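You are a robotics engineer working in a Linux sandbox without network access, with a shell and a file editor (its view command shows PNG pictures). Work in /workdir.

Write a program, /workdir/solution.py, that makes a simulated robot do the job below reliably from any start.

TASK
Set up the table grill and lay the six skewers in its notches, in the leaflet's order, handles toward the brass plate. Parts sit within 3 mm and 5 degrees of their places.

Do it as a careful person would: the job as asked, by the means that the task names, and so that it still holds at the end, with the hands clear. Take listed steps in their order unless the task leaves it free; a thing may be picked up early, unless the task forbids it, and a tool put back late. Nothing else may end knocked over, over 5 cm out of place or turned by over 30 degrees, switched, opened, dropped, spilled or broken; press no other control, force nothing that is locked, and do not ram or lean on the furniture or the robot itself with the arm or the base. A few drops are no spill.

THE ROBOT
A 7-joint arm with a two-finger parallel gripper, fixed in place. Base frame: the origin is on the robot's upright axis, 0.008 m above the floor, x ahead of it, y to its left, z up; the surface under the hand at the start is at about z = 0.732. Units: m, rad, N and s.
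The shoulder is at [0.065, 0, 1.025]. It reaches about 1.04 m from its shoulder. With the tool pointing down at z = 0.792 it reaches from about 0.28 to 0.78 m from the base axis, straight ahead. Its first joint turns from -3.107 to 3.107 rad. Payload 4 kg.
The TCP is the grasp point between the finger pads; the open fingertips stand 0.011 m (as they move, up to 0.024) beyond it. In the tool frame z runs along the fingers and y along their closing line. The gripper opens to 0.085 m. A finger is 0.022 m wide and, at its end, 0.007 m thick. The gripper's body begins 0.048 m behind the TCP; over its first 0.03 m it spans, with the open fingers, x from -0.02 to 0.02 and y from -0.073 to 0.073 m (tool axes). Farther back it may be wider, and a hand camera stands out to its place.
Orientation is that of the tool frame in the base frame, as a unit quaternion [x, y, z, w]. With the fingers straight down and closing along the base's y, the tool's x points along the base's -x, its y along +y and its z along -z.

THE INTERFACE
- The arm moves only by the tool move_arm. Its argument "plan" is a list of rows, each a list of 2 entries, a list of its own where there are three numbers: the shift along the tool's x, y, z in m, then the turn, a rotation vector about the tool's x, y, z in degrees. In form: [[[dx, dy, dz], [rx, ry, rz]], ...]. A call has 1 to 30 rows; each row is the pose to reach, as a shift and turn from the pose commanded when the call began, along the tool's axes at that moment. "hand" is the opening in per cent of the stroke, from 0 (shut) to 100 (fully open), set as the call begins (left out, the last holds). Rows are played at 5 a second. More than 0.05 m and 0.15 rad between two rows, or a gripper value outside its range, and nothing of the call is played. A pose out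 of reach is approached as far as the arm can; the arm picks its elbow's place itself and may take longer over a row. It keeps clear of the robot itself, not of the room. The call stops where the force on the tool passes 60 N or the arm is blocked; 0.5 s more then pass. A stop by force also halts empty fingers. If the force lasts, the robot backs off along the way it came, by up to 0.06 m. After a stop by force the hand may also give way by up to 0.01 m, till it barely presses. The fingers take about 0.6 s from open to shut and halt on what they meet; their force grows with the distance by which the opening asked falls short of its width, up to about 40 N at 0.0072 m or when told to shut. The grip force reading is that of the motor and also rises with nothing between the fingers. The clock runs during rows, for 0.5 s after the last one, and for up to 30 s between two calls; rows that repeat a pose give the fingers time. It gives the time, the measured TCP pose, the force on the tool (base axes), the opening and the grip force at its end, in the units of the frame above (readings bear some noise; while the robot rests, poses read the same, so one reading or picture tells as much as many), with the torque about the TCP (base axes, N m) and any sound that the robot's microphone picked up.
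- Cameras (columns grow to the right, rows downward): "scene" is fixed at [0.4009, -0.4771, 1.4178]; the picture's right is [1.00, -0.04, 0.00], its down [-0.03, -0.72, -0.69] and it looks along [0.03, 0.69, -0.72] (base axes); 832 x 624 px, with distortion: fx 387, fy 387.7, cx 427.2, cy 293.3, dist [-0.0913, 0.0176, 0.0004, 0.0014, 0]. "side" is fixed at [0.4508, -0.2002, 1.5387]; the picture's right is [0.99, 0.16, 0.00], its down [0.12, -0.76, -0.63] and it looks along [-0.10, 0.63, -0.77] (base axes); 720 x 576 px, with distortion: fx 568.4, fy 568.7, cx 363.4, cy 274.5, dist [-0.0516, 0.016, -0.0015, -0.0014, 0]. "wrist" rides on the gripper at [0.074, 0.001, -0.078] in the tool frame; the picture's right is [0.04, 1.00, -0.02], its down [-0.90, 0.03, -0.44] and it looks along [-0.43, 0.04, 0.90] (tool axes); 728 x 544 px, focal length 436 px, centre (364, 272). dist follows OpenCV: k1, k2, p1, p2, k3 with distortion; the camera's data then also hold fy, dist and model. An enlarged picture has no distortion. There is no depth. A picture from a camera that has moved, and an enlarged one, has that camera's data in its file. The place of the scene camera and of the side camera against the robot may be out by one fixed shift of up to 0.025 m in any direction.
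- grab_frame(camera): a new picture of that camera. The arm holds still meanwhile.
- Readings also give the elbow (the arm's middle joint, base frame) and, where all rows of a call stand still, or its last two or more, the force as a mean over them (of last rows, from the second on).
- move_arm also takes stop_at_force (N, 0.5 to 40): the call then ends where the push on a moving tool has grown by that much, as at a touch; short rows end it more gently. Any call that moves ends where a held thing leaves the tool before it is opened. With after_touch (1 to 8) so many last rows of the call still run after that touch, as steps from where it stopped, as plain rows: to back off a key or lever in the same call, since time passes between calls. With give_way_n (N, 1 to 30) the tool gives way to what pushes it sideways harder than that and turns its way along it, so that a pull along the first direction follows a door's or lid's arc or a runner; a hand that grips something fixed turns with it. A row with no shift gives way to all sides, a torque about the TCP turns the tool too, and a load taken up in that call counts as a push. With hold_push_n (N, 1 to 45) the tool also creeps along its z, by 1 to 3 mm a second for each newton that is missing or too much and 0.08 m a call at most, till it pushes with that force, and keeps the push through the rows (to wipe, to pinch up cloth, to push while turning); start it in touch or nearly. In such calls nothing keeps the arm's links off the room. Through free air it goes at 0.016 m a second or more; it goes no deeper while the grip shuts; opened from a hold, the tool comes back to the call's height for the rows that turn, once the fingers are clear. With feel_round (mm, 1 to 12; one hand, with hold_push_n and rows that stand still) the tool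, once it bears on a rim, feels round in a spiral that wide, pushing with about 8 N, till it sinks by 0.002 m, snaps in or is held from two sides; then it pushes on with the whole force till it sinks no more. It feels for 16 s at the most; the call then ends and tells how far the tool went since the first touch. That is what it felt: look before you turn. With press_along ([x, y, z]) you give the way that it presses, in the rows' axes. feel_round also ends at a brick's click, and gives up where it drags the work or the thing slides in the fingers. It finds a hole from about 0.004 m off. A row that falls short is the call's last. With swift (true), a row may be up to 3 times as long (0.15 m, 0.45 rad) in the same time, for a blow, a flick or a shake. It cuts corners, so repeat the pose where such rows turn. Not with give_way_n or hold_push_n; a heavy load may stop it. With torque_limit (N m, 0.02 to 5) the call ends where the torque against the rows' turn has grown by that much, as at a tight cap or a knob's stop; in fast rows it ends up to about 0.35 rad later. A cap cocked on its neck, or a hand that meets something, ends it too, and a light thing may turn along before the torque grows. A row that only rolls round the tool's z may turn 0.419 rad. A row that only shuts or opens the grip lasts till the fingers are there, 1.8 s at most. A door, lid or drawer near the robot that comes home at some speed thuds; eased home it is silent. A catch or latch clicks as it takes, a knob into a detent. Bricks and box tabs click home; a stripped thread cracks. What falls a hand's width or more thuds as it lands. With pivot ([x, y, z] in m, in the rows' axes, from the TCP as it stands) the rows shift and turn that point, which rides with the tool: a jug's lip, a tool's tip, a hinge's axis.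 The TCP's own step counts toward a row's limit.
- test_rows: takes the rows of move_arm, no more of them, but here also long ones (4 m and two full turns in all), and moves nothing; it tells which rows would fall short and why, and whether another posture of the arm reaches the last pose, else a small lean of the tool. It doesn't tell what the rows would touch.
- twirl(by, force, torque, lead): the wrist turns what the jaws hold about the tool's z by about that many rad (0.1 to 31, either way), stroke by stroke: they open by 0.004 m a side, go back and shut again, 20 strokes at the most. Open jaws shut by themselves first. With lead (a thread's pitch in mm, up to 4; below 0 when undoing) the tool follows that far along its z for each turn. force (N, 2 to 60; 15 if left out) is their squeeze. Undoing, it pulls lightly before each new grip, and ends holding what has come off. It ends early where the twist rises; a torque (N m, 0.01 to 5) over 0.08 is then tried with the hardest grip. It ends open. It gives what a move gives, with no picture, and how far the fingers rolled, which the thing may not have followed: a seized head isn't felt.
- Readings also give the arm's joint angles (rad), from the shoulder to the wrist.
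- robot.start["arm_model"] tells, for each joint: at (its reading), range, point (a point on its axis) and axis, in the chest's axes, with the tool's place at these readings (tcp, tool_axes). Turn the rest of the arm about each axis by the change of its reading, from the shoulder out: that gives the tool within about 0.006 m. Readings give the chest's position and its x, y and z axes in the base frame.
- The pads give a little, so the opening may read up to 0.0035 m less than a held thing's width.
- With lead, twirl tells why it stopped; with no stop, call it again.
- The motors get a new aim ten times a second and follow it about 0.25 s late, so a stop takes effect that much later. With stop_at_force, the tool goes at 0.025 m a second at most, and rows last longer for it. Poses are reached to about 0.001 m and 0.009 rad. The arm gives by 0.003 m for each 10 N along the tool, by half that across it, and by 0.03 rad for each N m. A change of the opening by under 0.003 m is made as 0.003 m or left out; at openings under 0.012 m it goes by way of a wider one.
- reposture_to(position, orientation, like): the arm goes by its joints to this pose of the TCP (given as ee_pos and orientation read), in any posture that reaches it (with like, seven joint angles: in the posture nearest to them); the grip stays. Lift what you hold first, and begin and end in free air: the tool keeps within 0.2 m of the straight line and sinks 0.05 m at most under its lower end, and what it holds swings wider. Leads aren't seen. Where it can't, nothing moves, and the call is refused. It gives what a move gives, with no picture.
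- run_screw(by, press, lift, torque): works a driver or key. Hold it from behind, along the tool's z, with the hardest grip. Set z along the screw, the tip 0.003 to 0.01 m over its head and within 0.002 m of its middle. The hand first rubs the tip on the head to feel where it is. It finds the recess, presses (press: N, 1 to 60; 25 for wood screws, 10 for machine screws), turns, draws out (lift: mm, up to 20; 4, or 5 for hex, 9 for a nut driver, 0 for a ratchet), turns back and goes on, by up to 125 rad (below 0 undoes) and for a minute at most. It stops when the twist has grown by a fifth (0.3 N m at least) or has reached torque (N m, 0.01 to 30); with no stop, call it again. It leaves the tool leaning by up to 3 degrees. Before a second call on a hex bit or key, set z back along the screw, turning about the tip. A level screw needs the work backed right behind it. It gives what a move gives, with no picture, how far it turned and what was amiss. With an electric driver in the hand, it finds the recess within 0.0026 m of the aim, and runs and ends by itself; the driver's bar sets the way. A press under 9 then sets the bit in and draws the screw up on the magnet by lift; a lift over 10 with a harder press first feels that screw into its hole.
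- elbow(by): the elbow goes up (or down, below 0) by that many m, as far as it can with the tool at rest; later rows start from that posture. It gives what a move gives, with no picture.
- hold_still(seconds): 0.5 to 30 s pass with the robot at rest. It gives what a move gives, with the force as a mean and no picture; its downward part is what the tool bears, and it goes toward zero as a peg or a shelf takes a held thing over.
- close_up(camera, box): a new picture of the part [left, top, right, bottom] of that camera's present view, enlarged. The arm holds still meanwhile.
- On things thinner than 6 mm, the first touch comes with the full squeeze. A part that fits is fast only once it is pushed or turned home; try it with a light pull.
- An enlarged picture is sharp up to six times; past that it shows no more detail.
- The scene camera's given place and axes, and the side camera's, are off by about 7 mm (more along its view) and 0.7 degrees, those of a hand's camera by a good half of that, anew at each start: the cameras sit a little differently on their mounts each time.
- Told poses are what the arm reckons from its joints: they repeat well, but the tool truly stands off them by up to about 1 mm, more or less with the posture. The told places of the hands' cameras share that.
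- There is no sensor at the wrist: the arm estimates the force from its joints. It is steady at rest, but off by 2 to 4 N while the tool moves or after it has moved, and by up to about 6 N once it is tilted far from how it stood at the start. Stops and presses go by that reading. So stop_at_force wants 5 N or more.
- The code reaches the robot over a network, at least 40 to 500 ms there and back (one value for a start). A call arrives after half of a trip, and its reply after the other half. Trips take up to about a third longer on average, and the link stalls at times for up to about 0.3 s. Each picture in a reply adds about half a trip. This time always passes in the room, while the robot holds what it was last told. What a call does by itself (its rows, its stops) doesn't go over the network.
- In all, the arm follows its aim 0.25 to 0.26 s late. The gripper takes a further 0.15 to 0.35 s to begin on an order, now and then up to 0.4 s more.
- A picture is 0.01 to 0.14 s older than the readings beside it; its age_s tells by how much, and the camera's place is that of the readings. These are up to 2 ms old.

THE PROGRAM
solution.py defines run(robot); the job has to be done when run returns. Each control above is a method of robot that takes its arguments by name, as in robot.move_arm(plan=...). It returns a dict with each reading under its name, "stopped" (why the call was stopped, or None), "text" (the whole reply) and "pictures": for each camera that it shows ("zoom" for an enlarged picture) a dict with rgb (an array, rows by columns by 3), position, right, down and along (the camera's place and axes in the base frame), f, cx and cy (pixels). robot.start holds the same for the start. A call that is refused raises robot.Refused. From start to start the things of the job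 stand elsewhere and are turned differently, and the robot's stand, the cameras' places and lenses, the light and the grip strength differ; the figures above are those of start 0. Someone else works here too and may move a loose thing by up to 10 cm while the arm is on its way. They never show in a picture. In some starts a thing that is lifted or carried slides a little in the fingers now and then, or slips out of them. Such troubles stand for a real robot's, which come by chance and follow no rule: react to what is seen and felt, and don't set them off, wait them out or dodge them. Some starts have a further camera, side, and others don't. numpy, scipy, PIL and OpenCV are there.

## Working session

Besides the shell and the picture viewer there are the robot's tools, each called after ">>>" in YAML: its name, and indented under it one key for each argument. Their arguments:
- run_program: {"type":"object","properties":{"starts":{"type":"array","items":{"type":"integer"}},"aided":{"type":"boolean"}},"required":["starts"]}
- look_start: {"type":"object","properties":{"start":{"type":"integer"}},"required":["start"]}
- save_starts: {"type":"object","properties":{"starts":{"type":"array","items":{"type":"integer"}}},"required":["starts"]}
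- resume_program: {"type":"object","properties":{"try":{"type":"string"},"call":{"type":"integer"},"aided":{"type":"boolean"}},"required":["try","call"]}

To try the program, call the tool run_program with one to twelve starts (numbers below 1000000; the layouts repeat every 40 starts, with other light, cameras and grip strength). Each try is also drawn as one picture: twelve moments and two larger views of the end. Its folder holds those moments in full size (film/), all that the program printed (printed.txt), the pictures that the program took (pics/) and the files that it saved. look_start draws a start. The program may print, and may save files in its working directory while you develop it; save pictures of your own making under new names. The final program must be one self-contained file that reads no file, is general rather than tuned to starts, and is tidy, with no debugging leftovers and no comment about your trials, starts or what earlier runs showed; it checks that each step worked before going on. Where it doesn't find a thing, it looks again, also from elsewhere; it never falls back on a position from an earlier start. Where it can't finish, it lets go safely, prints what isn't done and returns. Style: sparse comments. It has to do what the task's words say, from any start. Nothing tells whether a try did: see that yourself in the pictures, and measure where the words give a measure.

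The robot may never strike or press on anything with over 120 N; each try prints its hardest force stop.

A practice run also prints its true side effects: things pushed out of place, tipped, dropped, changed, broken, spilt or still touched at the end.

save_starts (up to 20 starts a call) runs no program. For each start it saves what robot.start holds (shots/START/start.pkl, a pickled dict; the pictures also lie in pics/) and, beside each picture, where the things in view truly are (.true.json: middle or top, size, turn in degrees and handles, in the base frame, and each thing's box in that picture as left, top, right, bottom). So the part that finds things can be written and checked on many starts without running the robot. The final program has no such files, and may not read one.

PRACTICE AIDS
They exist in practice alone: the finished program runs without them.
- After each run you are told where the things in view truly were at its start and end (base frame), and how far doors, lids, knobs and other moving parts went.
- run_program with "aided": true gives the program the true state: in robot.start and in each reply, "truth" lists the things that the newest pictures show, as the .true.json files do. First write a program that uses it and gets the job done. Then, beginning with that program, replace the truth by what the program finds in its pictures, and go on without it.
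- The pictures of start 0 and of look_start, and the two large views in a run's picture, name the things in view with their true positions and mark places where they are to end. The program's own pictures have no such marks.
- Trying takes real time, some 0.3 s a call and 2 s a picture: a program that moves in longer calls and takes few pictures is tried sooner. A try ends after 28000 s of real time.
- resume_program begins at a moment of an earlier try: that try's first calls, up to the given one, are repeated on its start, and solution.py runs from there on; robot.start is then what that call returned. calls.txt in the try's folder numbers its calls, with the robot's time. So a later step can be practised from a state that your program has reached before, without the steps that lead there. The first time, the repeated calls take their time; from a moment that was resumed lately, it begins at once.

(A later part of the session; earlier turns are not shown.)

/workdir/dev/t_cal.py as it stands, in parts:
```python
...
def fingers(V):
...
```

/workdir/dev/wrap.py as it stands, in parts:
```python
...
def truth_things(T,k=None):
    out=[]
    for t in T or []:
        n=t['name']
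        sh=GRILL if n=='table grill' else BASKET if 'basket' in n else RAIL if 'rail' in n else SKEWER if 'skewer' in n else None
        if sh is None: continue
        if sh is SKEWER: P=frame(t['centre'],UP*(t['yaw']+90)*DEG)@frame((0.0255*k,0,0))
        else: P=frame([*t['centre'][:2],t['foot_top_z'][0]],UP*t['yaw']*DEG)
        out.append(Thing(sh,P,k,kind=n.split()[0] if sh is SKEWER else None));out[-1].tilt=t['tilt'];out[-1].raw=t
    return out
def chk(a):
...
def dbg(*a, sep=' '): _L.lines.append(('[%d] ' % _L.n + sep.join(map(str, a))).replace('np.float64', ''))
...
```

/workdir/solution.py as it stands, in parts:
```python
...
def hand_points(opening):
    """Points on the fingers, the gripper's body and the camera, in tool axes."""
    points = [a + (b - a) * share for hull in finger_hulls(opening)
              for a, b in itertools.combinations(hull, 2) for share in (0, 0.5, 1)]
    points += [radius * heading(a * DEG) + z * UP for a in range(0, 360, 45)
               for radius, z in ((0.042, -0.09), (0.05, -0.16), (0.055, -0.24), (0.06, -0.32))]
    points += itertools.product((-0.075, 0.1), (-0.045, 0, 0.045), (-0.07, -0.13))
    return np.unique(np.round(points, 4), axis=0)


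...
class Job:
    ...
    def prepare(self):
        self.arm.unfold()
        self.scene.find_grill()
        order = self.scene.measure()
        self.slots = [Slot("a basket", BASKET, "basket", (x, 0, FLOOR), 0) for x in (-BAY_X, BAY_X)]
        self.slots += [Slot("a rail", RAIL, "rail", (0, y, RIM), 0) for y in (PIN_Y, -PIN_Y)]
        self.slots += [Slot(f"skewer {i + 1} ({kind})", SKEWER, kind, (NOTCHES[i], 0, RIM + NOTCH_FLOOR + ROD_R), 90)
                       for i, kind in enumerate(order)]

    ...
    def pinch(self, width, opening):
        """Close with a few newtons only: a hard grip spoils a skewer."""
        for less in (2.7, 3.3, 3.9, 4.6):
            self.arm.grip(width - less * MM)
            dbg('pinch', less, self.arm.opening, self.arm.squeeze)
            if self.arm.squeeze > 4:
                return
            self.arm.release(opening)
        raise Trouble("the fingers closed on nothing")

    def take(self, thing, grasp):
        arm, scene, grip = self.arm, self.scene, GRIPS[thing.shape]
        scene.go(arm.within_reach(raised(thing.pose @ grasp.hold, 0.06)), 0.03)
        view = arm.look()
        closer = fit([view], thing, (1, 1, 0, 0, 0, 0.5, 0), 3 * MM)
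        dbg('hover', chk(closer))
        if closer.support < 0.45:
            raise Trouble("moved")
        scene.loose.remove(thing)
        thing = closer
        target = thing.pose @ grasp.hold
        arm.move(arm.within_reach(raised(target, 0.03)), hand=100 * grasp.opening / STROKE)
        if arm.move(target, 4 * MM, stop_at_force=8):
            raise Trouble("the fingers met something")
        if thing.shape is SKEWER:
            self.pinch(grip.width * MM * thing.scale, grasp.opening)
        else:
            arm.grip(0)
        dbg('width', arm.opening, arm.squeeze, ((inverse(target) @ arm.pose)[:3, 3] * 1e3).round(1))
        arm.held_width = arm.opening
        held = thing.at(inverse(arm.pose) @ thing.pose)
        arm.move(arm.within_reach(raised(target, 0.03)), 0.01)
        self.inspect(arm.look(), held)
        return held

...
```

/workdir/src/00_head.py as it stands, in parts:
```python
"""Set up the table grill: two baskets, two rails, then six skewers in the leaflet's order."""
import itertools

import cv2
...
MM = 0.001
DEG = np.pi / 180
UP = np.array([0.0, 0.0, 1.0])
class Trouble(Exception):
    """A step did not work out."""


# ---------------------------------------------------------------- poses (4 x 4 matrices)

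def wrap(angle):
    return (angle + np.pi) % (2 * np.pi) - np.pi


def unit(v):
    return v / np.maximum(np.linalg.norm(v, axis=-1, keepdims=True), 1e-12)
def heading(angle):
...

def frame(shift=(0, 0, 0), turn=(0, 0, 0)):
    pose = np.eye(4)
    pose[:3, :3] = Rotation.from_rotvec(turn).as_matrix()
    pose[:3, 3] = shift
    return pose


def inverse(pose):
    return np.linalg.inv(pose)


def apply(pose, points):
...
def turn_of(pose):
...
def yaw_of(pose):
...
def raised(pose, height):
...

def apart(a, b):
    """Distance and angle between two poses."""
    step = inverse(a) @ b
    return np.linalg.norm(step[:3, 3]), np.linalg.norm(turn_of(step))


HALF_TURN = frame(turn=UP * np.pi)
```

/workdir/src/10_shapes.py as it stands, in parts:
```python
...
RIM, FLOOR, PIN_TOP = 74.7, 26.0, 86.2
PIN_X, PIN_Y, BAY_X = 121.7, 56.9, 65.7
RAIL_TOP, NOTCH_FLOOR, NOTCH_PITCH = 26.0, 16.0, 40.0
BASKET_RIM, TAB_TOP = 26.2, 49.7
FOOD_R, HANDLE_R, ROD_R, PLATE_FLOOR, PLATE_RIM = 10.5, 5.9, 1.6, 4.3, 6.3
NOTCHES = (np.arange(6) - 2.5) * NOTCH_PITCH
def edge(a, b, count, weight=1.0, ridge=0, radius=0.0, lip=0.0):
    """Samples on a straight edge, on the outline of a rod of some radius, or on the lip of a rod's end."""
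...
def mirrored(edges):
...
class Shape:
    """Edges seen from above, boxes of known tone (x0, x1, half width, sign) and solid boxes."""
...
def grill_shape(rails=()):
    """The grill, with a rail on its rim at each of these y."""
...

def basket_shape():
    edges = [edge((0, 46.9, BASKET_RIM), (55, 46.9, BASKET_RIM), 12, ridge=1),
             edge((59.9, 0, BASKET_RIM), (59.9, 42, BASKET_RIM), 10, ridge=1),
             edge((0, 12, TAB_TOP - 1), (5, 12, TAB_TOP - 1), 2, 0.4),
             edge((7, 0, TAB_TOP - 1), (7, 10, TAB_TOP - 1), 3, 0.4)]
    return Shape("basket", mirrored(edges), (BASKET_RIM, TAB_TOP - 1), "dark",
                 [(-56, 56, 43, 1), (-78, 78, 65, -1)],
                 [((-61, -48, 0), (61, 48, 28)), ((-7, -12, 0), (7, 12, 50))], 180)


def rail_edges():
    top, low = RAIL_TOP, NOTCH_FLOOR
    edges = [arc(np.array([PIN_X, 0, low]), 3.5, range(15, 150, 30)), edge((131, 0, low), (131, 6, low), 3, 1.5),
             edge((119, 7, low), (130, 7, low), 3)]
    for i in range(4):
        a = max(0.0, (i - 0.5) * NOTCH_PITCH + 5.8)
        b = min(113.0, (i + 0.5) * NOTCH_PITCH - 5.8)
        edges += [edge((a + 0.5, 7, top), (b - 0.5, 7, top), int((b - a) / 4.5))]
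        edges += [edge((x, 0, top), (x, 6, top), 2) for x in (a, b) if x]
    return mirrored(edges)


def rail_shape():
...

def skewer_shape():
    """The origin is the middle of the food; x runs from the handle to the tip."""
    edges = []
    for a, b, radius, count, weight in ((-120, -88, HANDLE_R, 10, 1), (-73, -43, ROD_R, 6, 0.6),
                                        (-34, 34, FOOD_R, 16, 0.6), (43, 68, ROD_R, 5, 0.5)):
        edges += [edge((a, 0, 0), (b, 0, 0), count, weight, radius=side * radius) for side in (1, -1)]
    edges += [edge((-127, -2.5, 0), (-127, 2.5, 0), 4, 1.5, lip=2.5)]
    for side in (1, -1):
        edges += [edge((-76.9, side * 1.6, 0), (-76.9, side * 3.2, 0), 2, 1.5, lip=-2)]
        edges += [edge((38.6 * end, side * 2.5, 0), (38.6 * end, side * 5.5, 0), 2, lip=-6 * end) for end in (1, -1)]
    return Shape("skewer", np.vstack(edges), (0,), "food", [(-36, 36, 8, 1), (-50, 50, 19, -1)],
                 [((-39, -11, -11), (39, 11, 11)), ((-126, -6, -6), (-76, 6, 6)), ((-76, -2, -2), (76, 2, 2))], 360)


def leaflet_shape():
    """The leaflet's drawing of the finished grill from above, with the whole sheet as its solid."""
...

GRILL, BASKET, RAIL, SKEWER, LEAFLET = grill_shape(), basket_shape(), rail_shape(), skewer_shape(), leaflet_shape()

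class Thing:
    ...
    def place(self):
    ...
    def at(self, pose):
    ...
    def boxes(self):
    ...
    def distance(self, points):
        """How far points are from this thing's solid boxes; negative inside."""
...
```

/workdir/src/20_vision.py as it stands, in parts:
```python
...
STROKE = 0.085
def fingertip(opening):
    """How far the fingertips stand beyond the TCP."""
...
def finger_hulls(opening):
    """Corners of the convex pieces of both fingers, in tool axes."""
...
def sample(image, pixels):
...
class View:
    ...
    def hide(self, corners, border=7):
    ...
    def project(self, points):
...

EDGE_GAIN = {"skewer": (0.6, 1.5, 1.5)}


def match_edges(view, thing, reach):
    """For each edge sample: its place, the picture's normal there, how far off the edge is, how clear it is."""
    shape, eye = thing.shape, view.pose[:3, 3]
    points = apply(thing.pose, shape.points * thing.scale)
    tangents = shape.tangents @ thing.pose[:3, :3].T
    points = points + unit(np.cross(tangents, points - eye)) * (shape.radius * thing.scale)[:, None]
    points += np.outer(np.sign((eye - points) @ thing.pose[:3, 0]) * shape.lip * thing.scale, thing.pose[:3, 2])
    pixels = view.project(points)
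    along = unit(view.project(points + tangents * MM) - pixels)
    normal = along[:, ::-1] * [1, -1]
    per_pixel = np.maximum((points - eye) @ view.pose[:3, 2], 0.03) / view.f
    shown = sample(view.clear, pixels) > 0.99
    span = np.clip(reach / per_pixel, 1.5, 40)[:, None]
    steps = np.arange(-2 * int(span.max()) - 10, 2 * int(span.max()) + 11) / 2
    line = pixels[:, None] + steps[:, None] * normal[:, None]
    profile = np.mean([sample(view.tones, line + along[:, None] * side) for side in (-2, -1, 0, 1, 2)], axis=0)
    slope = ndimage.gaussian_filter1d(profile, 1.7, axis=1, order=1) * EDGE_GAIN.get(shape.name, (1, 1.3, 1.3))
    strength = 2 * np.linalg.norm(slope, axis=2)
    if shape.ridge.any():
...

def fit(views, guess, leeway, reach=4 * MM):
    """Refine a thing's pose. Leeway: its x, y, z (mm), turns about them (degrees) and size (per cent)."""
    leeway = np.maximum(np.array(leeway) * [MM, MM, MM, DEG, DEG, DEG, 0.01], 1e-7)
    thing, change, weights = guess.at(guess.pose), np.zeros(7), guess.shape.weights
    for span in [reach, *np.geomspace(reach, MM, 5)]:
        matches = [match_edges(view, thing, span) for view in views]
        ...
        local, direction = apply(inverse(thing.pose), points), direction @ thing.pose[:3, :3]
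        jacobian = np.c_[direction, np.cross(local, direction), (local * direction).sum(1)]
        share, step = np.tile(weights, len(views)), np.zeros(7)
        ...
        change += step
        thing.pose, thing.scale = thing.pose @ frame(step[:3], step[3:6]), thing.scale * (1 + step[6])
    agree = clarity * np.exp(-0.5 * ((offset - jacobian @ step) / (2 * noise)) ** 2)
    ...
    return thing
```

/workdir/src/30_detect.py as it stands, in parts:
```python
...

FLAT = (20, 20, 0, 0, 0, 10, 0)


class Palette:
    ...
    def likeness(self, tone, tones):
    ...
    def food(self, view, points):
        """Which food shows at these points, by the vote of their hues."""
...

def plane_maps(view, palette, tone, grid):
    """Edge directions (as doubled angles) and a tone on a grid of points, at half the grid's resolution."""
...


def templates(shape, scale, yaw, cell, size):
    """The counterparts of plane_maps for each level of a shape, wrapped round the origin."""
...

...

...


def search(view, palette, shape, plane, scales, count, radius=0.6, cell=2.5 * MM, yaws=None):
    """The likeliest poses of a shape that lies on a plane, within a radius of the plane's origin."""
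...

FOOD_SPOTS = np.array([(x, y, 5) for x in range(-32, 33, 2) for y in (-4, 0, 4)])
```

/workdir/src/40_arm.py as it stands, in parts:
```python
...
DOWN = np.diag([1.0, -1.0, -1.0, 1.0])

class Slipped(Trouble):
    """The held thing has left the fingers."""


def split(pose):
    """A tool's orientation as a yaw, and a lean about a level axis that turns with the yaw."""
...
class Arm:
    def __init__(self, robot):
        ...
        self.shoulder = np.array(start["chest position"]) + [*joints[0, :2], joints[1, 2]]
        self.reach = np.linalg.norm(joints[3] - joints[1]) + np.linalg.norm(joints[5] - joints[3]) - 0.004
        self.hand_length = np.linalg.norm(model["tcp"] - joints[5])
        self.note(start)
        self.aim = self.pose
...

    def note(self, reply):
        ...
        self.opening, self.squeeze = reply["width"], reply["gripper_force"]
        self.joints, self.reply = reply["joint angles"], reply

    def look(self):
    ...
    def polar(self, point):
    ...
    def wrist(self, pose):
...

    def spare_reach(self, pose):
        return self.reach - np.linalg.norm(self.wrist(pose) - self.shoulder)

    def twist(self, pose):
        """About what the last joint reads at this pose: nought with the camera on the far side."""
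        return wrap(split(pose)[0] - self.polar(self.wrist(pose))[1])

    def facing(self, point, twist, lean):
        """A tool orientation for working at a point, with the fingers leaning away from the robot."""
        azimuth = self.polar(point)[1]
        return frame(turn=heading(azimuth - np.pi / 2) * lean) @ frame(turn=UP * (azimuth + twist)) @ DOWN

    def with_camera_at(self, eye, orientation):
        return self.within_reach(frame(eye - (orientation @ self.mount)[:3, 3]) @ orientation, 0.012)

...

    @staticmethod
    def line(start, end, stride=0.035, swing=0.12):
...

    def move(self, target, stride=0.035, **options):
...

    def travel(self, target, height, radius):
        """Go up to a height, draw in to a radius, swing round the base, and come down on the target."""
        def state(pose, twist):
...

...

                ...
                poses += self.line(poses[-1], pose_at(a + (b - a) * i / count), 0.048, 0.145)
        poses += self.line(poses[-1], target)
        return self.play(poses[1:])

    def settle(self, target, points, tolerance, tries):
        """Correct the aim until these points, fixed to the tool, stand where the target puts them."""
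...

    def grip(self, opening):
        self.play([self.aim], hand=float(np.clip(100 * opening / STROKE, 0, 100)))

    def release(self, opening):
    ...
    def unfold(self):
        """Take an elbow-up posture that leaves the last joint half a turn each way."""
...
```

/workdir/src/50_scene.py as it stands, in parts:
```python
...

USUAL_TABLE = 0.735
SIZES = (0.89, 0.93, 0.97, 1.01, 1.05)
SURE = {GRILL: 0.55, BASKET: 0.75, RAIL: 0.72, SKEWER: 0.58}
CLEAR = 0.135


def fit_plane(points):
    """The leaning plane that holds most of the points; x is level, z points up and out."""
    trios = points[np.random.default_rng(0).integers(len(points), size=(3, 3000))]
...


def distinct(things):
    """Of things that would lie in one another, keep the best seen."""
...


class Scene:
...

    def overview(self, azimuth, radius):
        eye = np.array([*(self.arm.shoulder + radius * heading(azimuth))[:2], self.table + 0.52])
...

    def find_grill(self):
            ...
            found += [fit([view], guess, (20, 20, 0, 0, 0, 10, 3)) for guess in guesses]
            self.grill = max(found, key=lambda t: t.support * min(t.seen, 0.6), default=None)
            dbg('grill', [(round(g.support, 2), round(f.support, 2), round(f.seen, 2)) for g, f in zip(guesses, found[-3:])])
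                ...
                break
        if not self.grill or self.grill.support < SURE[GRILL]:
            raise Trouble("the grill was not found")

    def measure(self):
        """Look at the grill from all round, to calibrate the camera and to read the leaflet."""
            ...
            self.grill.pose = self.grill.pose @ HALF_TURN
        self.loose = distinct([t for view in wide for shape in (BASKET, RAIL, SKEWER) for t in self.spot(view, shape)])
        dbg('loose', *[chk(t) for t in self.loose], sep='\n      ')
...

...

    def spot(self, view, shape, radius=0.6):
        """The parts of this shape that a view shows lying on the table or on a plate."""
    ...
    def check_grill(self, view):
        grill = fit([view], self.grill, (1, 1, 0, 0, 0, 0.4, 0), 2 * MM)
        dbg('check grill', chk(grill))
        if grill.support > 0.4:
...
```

View /workdir/view/a.jpg

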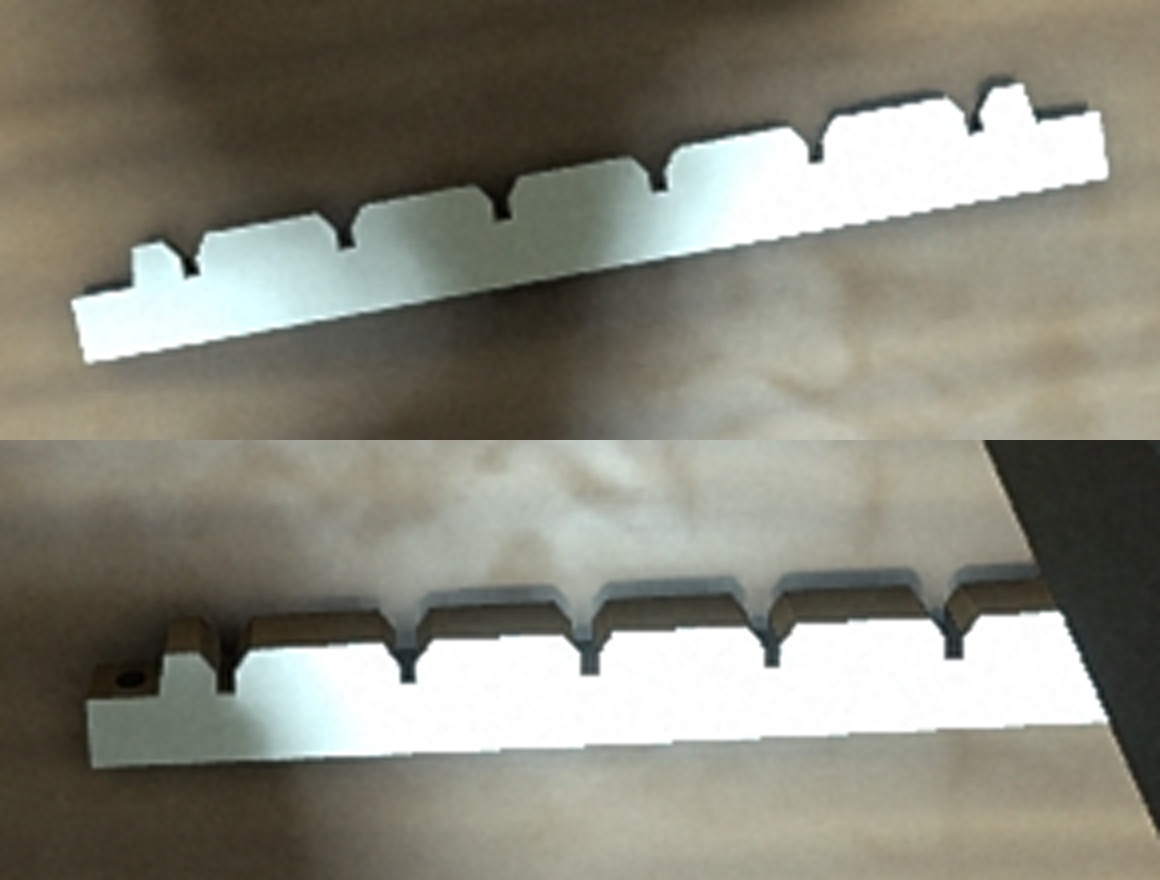

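```bash
cd /workdir && mkdir -p old && cp -r src old/src_010 && python - <<'EOF'
import re
def sub(path,a,b):
    s=open(path).read(); assert s.count(a)==1,(path,a,s.count(a)); open(path,'w').write(s.replace(a,b))
def cut(path,a,b,new):
    s=open(path).read(); i=s.index(a); j=s.index(b,i) if b else len(s); open(path,'w').write(s[:i]+new+s[j:])
p='src/00_head.py'
cut(p,'def frame(','def inverse(','''def frame(shift=(0, 0, 0), turn=(0, 0, 0), pivot=(0, 0, 0)):
    axes = Rotation.from_rotvec(turn).as_matrix()
    pose = np.zeros(axes.shape[:-2] + (4, 4)) + np.eye(4)
    pose[..., :3, :3], pose[..., :3, 3] = axes, np.add(shift, pivot) - axes @ pivot
    return pose


''')
sub(p,'def apart(a, b):','''def drawn_back(tool, distance):
    return tool @ frame(-UP * distance)


def apart(a, b):''')
p='src/10_shapes.py'
cut(p,'def basket_shape','def rail_edges','''def basket_shape():
    edges = [edge((46.9, 0, BASKET_RIM), (46.9, 55, BASKET_RIM), 12, ridge=1),
             edge((0, 59.9, BASKET_RIM), (42, 59.9, BASKET_RIM), 10, ridge=1),
             edge((12, 0, TAB_TOP - 1), (12, 5, TAB_TOP - 1), 2, 0.4),
             edge((0, 7, TAB_TOP - 1), (10, 7, TAB_TOP - 1), 3, 0.4)]
    return Shape("basket", mirrored(edges), (BASKET_RIM, TAB_TOP - 1), "dark",
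                 [(-43, 43, 56, 1), (-65, 65, 78, -1)],
                 [((-48, -61, 0), (48, 61, 28)), ((-12, -7, 0), (12, 7, 50))], 180)


''')
sub(p,'def skewer_shape():','''def fallen_rail_shape():
    """A rail on its side: the origin is its middle, and the teeth point along y."""
    notch = [(-5.8, 13), (-2.1, 8), (-2.1, 3), (2.1, 3), (2.1, 8), (5.8, 13)]
    half = [(0, 13), *[(x + dx, y) for x in NOTCHES[3:] for dx, y in notch],
            (113, 13), (114.5, 3), (131, 3), (131, -13), (0, -13)]
    edges = [edge((side * x0, y0, 7), (side * x1, y1, 7), int(np.ceil(np.hypot((x1 - x0) / 9, (y1 - y0) / 4))))
             for (x0, y0), (x1, y1) in zip(half, half[1:]) for side in (1, -1)]
    return Shape("rail", np.vstack(edges), (7,), "grey", [(-113, 113, 12, 1), (-113, 113, 22, -1)],
                 [((-131, -13, -7), (131, 13, 7))], 360)


def skewer_shape():''')
sub(p,'GRILL, BASKET, RAIL, SKEWER, LEAFLET = grill_shape(), basket_shape(), rail_shape(), skewer_shape(), leaflet_shape()',
'''GRILL, LEAFLET = grill_shape(), leaflet_shape()
BASKET, RAIL, FALLEN_RAIL, SKEWER = basket_shape(), rail_shape(), fallen_rail_shape(), skewer_shape()''')
p='src/20_vision.py'
cut(p,'def match_edges','    per_pixel =','''def outline(view, thing, poses):
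    """The edge samples of a thing at each of these poses: their places, pixels and directions in the picture."""
    shape, eye, axes = thing.shape, view.pose[:3, 3], poses[..., :3, :3].swapaxes(-1, -2)
    points, tangents = shape.points * thing.scale @ axes + poses[..., None, :3, 3], shape.tangents @ axes
    if shape.radius.any():
        facing = np.sign(((eye - points) * axes[..., :1, :]).sum(-1, keepdims=True))
        points += thing.scale * (unit(np.cross(tangents, points - eye)) * shape.radius[:, None]
                                 + facing * axes[..., 2:, :] * shape.lip[:, None])
    pixels = view.project(points)
    return points, pixels, unit(view.project(points + tangents * MM) - pixels)


def match_edges(view, thing, reach):
    """For each edge sample: its place, the picture's normal there, how far off the edge is, how clear it is."""
    shape, eye = thing.shape, view.pose[:3, 3]
    points, pixels, along = outline(view, thing, thing.pose)
    normal = along[:, ::-1] * [1, -1]
''')
sub(p,'EDGE_GAIN = {"skewer": (0.6, 1.5, 1.5)}','EDGE_GAIN = {"skewer": (0.6, 1.5, 1.5)}\nLEEWAY_UNITS = np.array([MM, MM, MM, DEG, DEG, DEG, 0.01])')
sub(p,'def fit(views, guess, leeway, reach=4 * MM):','def fit(views, guess, leeway, reach=4 * MM, pivot=(0, 0, 0)):')
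sub(p,'np.array(leeway) * [MM, MM, MM, DEG, DEG, DEG, 0.01]','leeway * LEEWAY_UNITS')
sub(p,'np.cross(local, direction)','np.cross(local - pivot, direction)')
sub(p,'thing.pose @ frame(step[:3], step[3:6]),','thing.pose @ frame(step[:3], step[3:6], pivot),')
p='src/30_detect.py'
cut(p,'def plane_maps','def templates','''def edge_maps(tones, shown):
    """Edge directions, as the cosine and sine of the doubled angle."""
    dx, dy = (cv2.Sobel(tones, -1, i, 1 - i, scale=1 / 8) for i in (1, 0))
    power = (dx * dx + dy * dy).sum(2) + 0.05 ** 2
    return [(dx * dx - dy * dy).sum(2) / power * shown, 2 * (dx * dy).sum(2) / power * shown]


def plane_maps(view, palette, tone, grid):
    """Edge directions and a tone on a grid of points, at half the grid's resolution."""
    pixels = view.project(grid)
    tones = cv2.GaussianBlur(sample(view.tones, pixels), (0, 0), 0.8)
    shown = cv2.erode(sample(view.clear, pixels), np.ones((3, 3)))
    maps = [m - 0.7 * cv2.blur(m, (21, 21)) for m in edge_maps(tones, shown)]
    maps.append((palette.likeness(tone, tones) - 0.3) * shown)
    return [cv2.GaussianBlur(m.astype(np.float32), (0, 0), 1.2)[::2, ::2] for m in maps]


''')
cut(p,'FOOD_SPOTS =',None,'''def hunt(views, palette, guesses, leeway, pivot=(0, 0, 0)):
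    """Search widely round some guesses of a thing's pose, in ever smaller random steps."""
    thing, shape, random = guesses[0], guesses[0].shape, np.random.default_rng(0)
    poses = np.array([guess.pose for guess in guesses])
    spine = np.linspace(*shape.patches[0][:2], 9)[:, None] * MM * thing.scale
    maps = [np.dstack([*edge_maps(cv2.GaussianBlur(view.tones, (0, 0), 0.8), view.clear),
                       palette.likeness(shape.tone, view.tones) * view.clear]).astype(np.float32) for view in views]
    for share, blur in ((1, 5), (0.5, 3.5), (0.25, 2.5), (0.12, 1.8), (0.06, 1.2)):
        steps = random.normal(size=(2500, 7)) * leeway * LEEWAY_UNITS * share
        poses = np.vstack([poses, random.choice(poses, len(steps)) @ frame(steps[:, :3], steps[:, 3:6], pivot)])
        score = np.zeros(len(poses))
        for view, image in zip(views, maps):
            image = cv2.GaussianBlur(image, (0, 0), blur)
            _, pixels, along = outline(view, thing, poses)
            found, x, y = sample(image, pixels), along[..., 0], along[..., 1]
            agree = np.tanh(0.7 * blur * (found[..., 0] * (y * y - x * x) - found[..., 1] * 2 * x * y))
            tone = sample(image, view.project(poses[:, None, :3, 3] + spine * poses[:, None, :3, 0]))[..., 2]
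            score += np.average(agree, 1, shape.weights) + 0.3 * tone.mean(1)
        poses = poses[np.argsort(-score)[:40]]
    return best_seen(fit(views, thing.at(pose), np.array(leeway) / 3, pivot=pivot) for pose in poses[:24:4])


def best_seen(things):
    return max(things, key=lambda thing: thing.support * min(thing.seen, 0.6) ** 0.5, default=None)
''')
sub(p,'FLAT = (20, 20, 0, 0, 0, 10, 0)','FLAT = (20, 20, 0, 0, 0, 10, 0)\nFOOD_SPOTS = np.array([(x, y, 5) for x in range(-32, 33, 2) for y in (-4, 0, 4)])')

p='src/40_arm.py'
sub(p,'''        self.hand_length = np.linalg.norm(model["tcp"] - joints[5])
''','''        self.hand_length, self.most_bend = np.linalg.norm(model["tcp"] - joints[5]), model["range"][5][1] - 3 * DEG
''')
sub(p,'''        self.reach = np.linalg.norm(joints[3] - joints[1]) + np.linalg.norm(joints[5] - joints[3]) - 0.004
''','''        self.upper_arm, self.forearm = np.linalg.norm(joints[3] - joints[1]), np.linalg.norm(joints[5] - joints[3])
''')
cut(p,'    def spare_reach','    def twist','''    def spare_reach(self, pose):
        """About how much farther out the arm could hold this pose, for its length and its wrist's bend."""
        line = self.wrist(pose) - self.shoulder
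        span = np.linalg.norm(line)
        cosine = (span ** 2 + self.forearm ** 2 - self.upper_arm ** 2) / (2 * span * self.forearm)
        slope = np.arcsin(line[2] / span) - np.arccos(np.clip(cosine, -1, 1))
        bend = np.arccos(np.clip((np.cos(slope) * unit(line * [1, 1, 0]) + np.sin(slope) * UP) @ pose[:3, 2], -1, 1))
        return min(self.upper_arm + self.forearm - 4 * MM - span, 0.1 * (self.most_bend - bend))

''')
cut(p,'    def with_camera_at','    @staticmethod','''    def with_camera_at(self, eye, orientation, spare=0.012):
        return self.within_reach(frame(eye - (orientation @ self.mount)[:3, 3]) @ orientation, spare)

    def within_reach(self, pose, spare=0.0):
        """The pose, drawn in toward the robot as far as need be."""
        inward = -heading(self.polar(self.wrist(pose))[1])
        for _ in range(30):
            lack = spare - self.spare_reach(pose)
            if lack < 0.05 * MM:
                break
            pose = frame(inward * 0.7 * lack) @ pose
        return pose

    def play(self, poses, **options):
        """Run through these poses; tells why the arm stopped short, if it did."""
        for first in range(0, len(poses), 30):
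            chunk = poses[first:first + 30]
            plan = [[step[:3, 3].tolist(), (turn_of(step) / DEG).tolist()] for step in inverse(self.aim) @ chunk]
            try:
                reply = self.robot.move_arm(plan=plan, **options)
            except self.robot.Refused as refusal:
                raise Trouble(f"a move was refused ({refusal})") from refusal
            self.note(reply)
            shift, turn = apart(self.pose, chunk[-1])
            fell_short = "out of reach" in reply["text"] or shift > 8 * MM or turn > 3 * DEG
            stopped = reply["stopped"] or ("out of reach" if fell_short else None)
            self.aim = self.pose if stopped else chunk[-1]
            self.check_hold()
            if stopped:
                return stopped
        return None

    def check_hold(self):
        for _ in range(2):
            if not self.held_width or (self.opening > self.held_width / 3 and self.squeeze > 0.6):
                return
            self.note(self.robot.hold_still(seconds=0.5))
        self.held_width = None
        raise Slipped("it slipped out of the fingers")

''')
sub(p,'''        self.joints, self.reply = reply["joint angles"], reply
''','''        self.joints = reply["joint angles"]
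''')
sub(p,'    def travel(self, target, height, radius):\n        """Go up to','    def route(self, target, height, radius):\n        """Go up to')
sub(p,'''        poses += self.line(poses[-1], target)
        return self.play(poses[1:])
''','''        return poses[1:] + self.line(poses[-1], target)
''')
cut(p,'    def settle','    def grip','''    def settle(self, target, points, tolerance):
        """Correct the aim until these points, fixed to the tool, stand where the target puts them."""
        for _ in range(3):
            if np.linalg.norm((apply(self.pose, points) - apply(target, points))[:, :2], axis=1).max() < tolerance:
                break
            error = inverse(self.pose) @ target
            self.move(self.aim @ frame(0.7 * error[:3, 3], 0.7 * turn_of(error)))

''')

p='src/50_scene.py'
cut(p,'USUAL_TABLE = 0.735','def fit_plane','''USUAL_TABLE = 0.735
CLEAR = 0.135
SIZES = (0.89, 0.93, 0.97, 1.01, 1.05)
SURE = {"grill": 0.55, "basket": 0.75, "rail": 0.72, "skewer": 0.55}
RESTING_HEIGHTS = {BASKET: (0,), RAIL: (0,), FALLEN_RAIL: (7,), SKEWER: (PLATE_FLOOR + FOOD_R, FOOD_R)}


''')
cut(p,'def distinct','    def overview','''def coincide(a, b):
    return a.shape.name == b.shape.name and min(a.distance(b.place), b.distance(a.place)) < 3 * MM


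def distinct(things):
    """Of things that would lie in one another, keep the best seen."""
    kept = []
    for thing in sorted(things, key=lambda t: -t.support * t.seen):
        if not any(coincide(thing, other) for other in kept):
            kept.append(thing)
    return kept


def freedom(shape, shift, turn):
    """Leeway in every way that shows in a shape's outline."""
    return shift, shift, shift, turn if shape is BASKET else 0, turn, turn, 0


class Scene:
    """The grill's frame has the brass plate on its -y side. A loose part without support is only a guess."""

    def __init__(self, arm):
        self.arm, self.table, self.loose, self.placed = arm, USUAL_TABLE, [], {}
        self.grill = self.leaflet = self.palette = self.scale = None

    def obstacles(self, but=None):
        parts = [thing for thing in self.loose if thing.support and thing is not but]
        return [self.grill, self.leaflet, *self.placed.values(), *parts]

    def go(self, target, above=0.03, load=np.zeros((0, 3))):
        """Travel over the things on the table and round the leaflet, with a load of points in tool axes."""
        arm, points = self.arm, np.vstack([hand_points(STROKE), load])
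        widest = arm.polar(self.grill.place)[0] + (0.02 if self.leaflet else -0.08) if self.grill else 0.5
        for _ in range(3):
            for radius in np.linspace(max(widest, 0.36), max(widest - 0.16, 0.36), 5):
                route = arm.route(target, self.table + CLEAR + above, radius)
                room = [self.leaflet.distance(apply(pose, points)).min() if self.leaflet else 1 for pose in route]
                if min(room) >= min(0.035, room[0], room[-1]):
                    break
            stopped = arm.play(route)
            if not stopped or apart(arm.pose, target)[0] < 5 * MM and apart(arm.pose, target)[1] < 3 * DEG:
                return
            if "out of reach" not in stopped and "left the tool" not in stopped:
                break
            widest -= 0.05
        raise Trouble("the arm was stopped on its way")

    def look(self, tool):
        self.go(tool)
        if self.arm.opening < 0.9 * STROKE:
            self.arm.grip(STROKE)
        return self.arm.look()

    def look_from(self, eye, orientation):
        return self.look(self.arm.with_camera_at(eye, orientation))

    def look_twice(self, point, yaw, height):
        """Two views down on a point, from either side of a line with this yaw."""
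        arm = self.arm
        askew = yaw - arm.polar(point)[1]
        orientation = frame(turn=UP * wrap(4 * askew) / 4) @ arm.facing(point, 0, 22 * DEG)
        middle = arm.with_camera_at(point + height * UP, orientation, 0.012)
        tools = [frame(side * 0.06 * heading(yaw + np.pi / 2)) @ middle for side in (1, -1)]
        inward = max(((arm.within_reach(tool, 0.012) - tool)[:3, 3] for tool in tools), key=np.linalg.norm)
        return [self.look(frame(inward) @ tool) for tool in sorted(tools, key=lambda t: apart(t, arm.pose)[0])]

''')
sub(p,'self.grill = max(found, key=lambda t: t.support * min(t.seen, 0.6), default=None)','self.grill = best_seen(thing for thing in found if thing.seen > 0.4)')
s=open(p).read().replace('SURE[GRILL]','SURE["grill"]');open(p,'w').write(s)
sub(p,'self.loose = distinct([t for view in wide for shape in (BASKET, RAIL, SKEWER) for t in self.spot(view, shape)])',
 'self.loose = distinct(t for view in wide for shape in (BASKET, RAIL, SKEWER) for t in self.spot(view, shape))')
cut(p,'    def spot(',None,'''    def level(self, point, millimetres, yaw=0.0):
        return frame([*point[:2], self.table + millimetres * MM * self.scale], UP * yaw)

    def kind_of(self, views, thing):
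        if thing.shape is not SKEWER:
            return thing.kind
        kinds = {self.palette.food(view, thing.point(FOOD_SPOTS)) for view in views} - {None}
        return kinds.pop() if len(kinds) == 1 else None

    def is_there(self, views, thing, slack=0.0):
        return (thing.support > SURE[thing.shape.name] - slack and thing.seen > 0.7
                and thing.kind and thing.kind == self.kind_of(views, thing))

    def candidates(self, view, shape, height, radius):
        guesses = search(view, self.palette, shape, self.level(view.pose[:3, 3], height), [self.scale],
                         10 if shape is SKEWER else 5, radius)
        for guess in guesses:
            guess.kind = self.kind_of([view], guess)
        return guesses

    def spot(self, view, shape, radius=0.6):
        """The parts of this shape that a view shows lying on the table or on a plate."""
        fits = [fit([view], guess, FLAT) for guess in self.candidates(view, shape, RESTING_HEIGHTS[shape][0], radius)
                if guess.kind and (guess.support > 0.4 or shape is not SKEWER)]
        return distinct(t for t in fits if self.is_there([view], t) and self.grill.distance(t.place) > 0)

    def refine(self, views, guess):
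        """Fit a part in space; one that rests level on the table or a plate is then fitted as such."""
        thing = fit(views, guess, freedom(guess.shape, 5, 3))
        for height in RESTING_HEIGHTS[thing.shape]:
            resting = self.level(thing.place, height, yaw_of(thing.pose))
            shift, turn = apart(resting, thing.pose)
            if shift < 2.5 * MM and turn < 2.5 * DEG:
                return fit(views, thing.at(resting), FLAT, 2 * MM)
        if thing.shape is SKEWER:
            thing.pose = thing.pose @ frame(turn=(-np.arctan2(*thing.pose[2, 1:3]), 0, 0))
        return thing

    def seek(self, views, kind):
        """The loose parts of this kind in two views, however they lie."""
        found, eye = [], views[0].pose[:3, 3]
        for shape in {"basket": [BASKET], "rail": [RAIL, FALLEN_RAIL]}.get(kind, [SKEWER]):
            lowest = RESTING_HEIGHTS[shape][-1]
            for height in (lowest, lowest + 40, lowest + 80):
                for guess in [g for g in self.candidates(views[0], shape, height, 0.35) if g.kind == kind][:3]:
                    thing = self.refine(views, guess)
                    if thing.support < SURE[shape.name] + 0.15:
                        rises = np.outer(np.linspace(-0.03, 0.03, 7), unit(eye - guess.place))
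                        wide = hunt(views, self.palette, [guess.at(frame(rise) @ guess.pose @ turn) for rise in rises
                                                          for turn in (frame(), HALF_TURN)],
                                    np.multiply(freedom(shape, 5, 5), (2, 1, 1, 3, 4, 1, 0)))
                        thing = best_seen([thing, self.refine(views, wide)])
                    if self.is_there(views, thing) and not any(coincide(thing, t) for t in self.placed.values()):
                        found.append(thing)
        dbg('seek', *[chk(t) for t in found], sep='\\n      ')
        return distinct(found)

    def note(self, found):
        self.loose = found + [t for t in self.loose if not any(coincide(t, other) for other in found)]

    def examine(self, guess):
        """Look closely where a loose part should be; gives the parts of its kind that are there."""
        self.loose.remove(guess)
        views = self.look_twice(guess.point((-25 if guess.shape is SKEWER else 0, 0, 0)), yaw_of(guess.pose),
                                0.27 if guess.support else 0.38)
        if guess.shape is not BASKET:
            self.note(self.spot(views[0], SKEWER if guess.shape is SKEWER else RAIL, 0.3))
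        thing = self.refine(views, guess)
        dbg('examine', chk(thing))
        found = [thing] if self.is_there(views, thing, -0.05) else self.seek(views, guess.kind)
        self.note(found)
        return found

    def find(self, kind, near):
        """The loose part of this kind that lies nearest to a point; the whole table is searched if need be."""
        def nearness(thing):
            return np.linalg.norm(thing.place - near)

        for guess in sorted((thing for thing in self.loose if thing.kind == kind), key=nearness):
            found = self.examine(guess) if guess in self.loose else []
            if found:
                return min(found, key=nearness)
        out = heading(self.arm.polar(self.grill.place)[1])
        for ahead, left in ((0, 0), (-0.18, 0), (-0.15, 0.3), (0.05, 0.3), (0.05, -0.3), (-0.15, -0.3),
                            (-0.1, -0.52), (-0.1, 0.52)):
            point = self.grill.place + ahead * out + left * np.cross(UP, out)
            views = self.look_twice(point, self.arm.polar(point)[1], 0.38)
            found = self.seek(views, kind) or self.seek(views[::-1], kind)
            if found:
                self.note(found)
                return min(found, key=nearness)
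        raise Missing(f"no {kind} was found")

    def look_at_grill(self):
        """Two views down on the grill, which is followed if it has been moved."""
        for height in (0.28, 0.4, 0.28):
            views = self.look_twice(self.grill.point((0, -25, RIM)), yaw_of(self.grill.pose) + np.pi / 2, height)
            grill = fit(views, self.grill, (3, 3, 0, 0, 0, 1, 0))
            dbg('grill', chk(grill))
            if grill.support > 0.65:
                self.grill = grill
                return views
            guesses = search(views[0], self.palette, self.grill.shape, self.grill.pose, [self.scale], 3, 0.3,
                             yaws=np.arange(-60, 61, 3) * DEG)
            grill = best_seen([grill] + [fit(views, guess, FLAT) for guess in guesses])
            if grill.support > SURE["grill"]:
                self.grill = grill
        if grill.support < SURE["grill"]:
            raise Trouble("the grill is not to be seen")
        return views
''')
sub('src/00_head.py','''    """A step did not work out."""
''','''    """A step did not work out."""


class Slipped(Trouble):
    """The held thing has left the fingers."""


class Missing(Trouble):
    """A part is nowhere to be found."""
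''')
sub('src/40_arm.py','''class Slipped(Trouble):
    """The held thing has left the fingers."""


''','')
sub('src/00_head.py','import itertools\n','import functools\nimport itertools\nfrom collections import namedtuple\n')
EOF
cat > src/60_grasp.py <<'EOF'


# ---------------------------------------------------------------- choosing a grasp

# The fingers close along a part's y and reach down to a floor. In its own mm and degrees, best choices first.
Grip = namedtuple("Grip", "width middle floors spots openings leans rolls tilts")
LEANS = range(-24, 25, 6)
GRIPS = {BASKET: Grip(14, 36, (30,), (0,), (36,), LEANS, (0,), [(0, 0, 0)]),
         RAIL: Grip(14, 10, (4, 12), (0, 40, -40), (34, 22), LEANS, (0,),
                    [(angle, 0, 0) for angle in (0, 1.5, -1.5, 3, -3, 4, -4, 5, -5, 6, -6)]),
         FALLEN_RAIL: Grip(26, 2, (-3, 0), (0, 40, -40), (46, 34), LEANS, (0,),
                           [(angle, 0, 0) for angle in (0, 5, -5)]),
         SKEWER: Grip(2 * HANDLE_R, 0, (-12, -6, -3), (-102, -94, -110), (26, 19), range(-39, 13, 3), (0, 7, -7),
                      [(0, angle, 0) for angle in (0, 3, -3, 6, 9, 12, 15, 18, 21)])}
CORNER_GRIP = Grip(29, 13, (-1,), (0,), (37,), (0,), (50, -50), [(angle, 0, 0) for angle in (4, -4, 8, -8, 12, -12)])

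# A hold is the tool's pose in the part's frame; a skewer that is held aslant sags into another as it is lifted.
Grasp = namedtuple("Grasp", "cost hold sagged pivot opening grip")
IMPOSSIBLE = 100


@functools.lru_cache(None)
def hand_points(opening):
    """Points on the fingers, the gripper's body and the camera, in tool axes."""
    points = [a + (b - a) * share for hull in finger_hulls(opening)
              for a, b in itertools.combinations(hull, 2) for share in (0, 0.5, 1)]
    points += [radius * heading(a * DEG) + z * UP for a in range(0, 360, 45)
               for radius, z in ((0.042, -0.09), (0.05, -0.16), (0.055, -0.24), (0.06, -0.32))]
    points += itertools.product((-0.075, 0.1), (-0.045, 0, 0.045), (-0.07, -0.13))
    return np.unique(np.round(points, 4), axis=0)


def grasps(thing, grip):
    size = MM * thing.scale
    tip = fingertip(grip.width * size)
    for yaw, floor, spot, lean, roll in itertools.product((0, 180), grip.floors, grip.spots, grip.leans, grip.rolls):
        pivot = np.array([spot, 0, grip.middle]) * size
        hold = frame(pivot, (0, lean * DEG * -1, 0)) @ frame(turn=UP * yaw * DEG) @ DOWN
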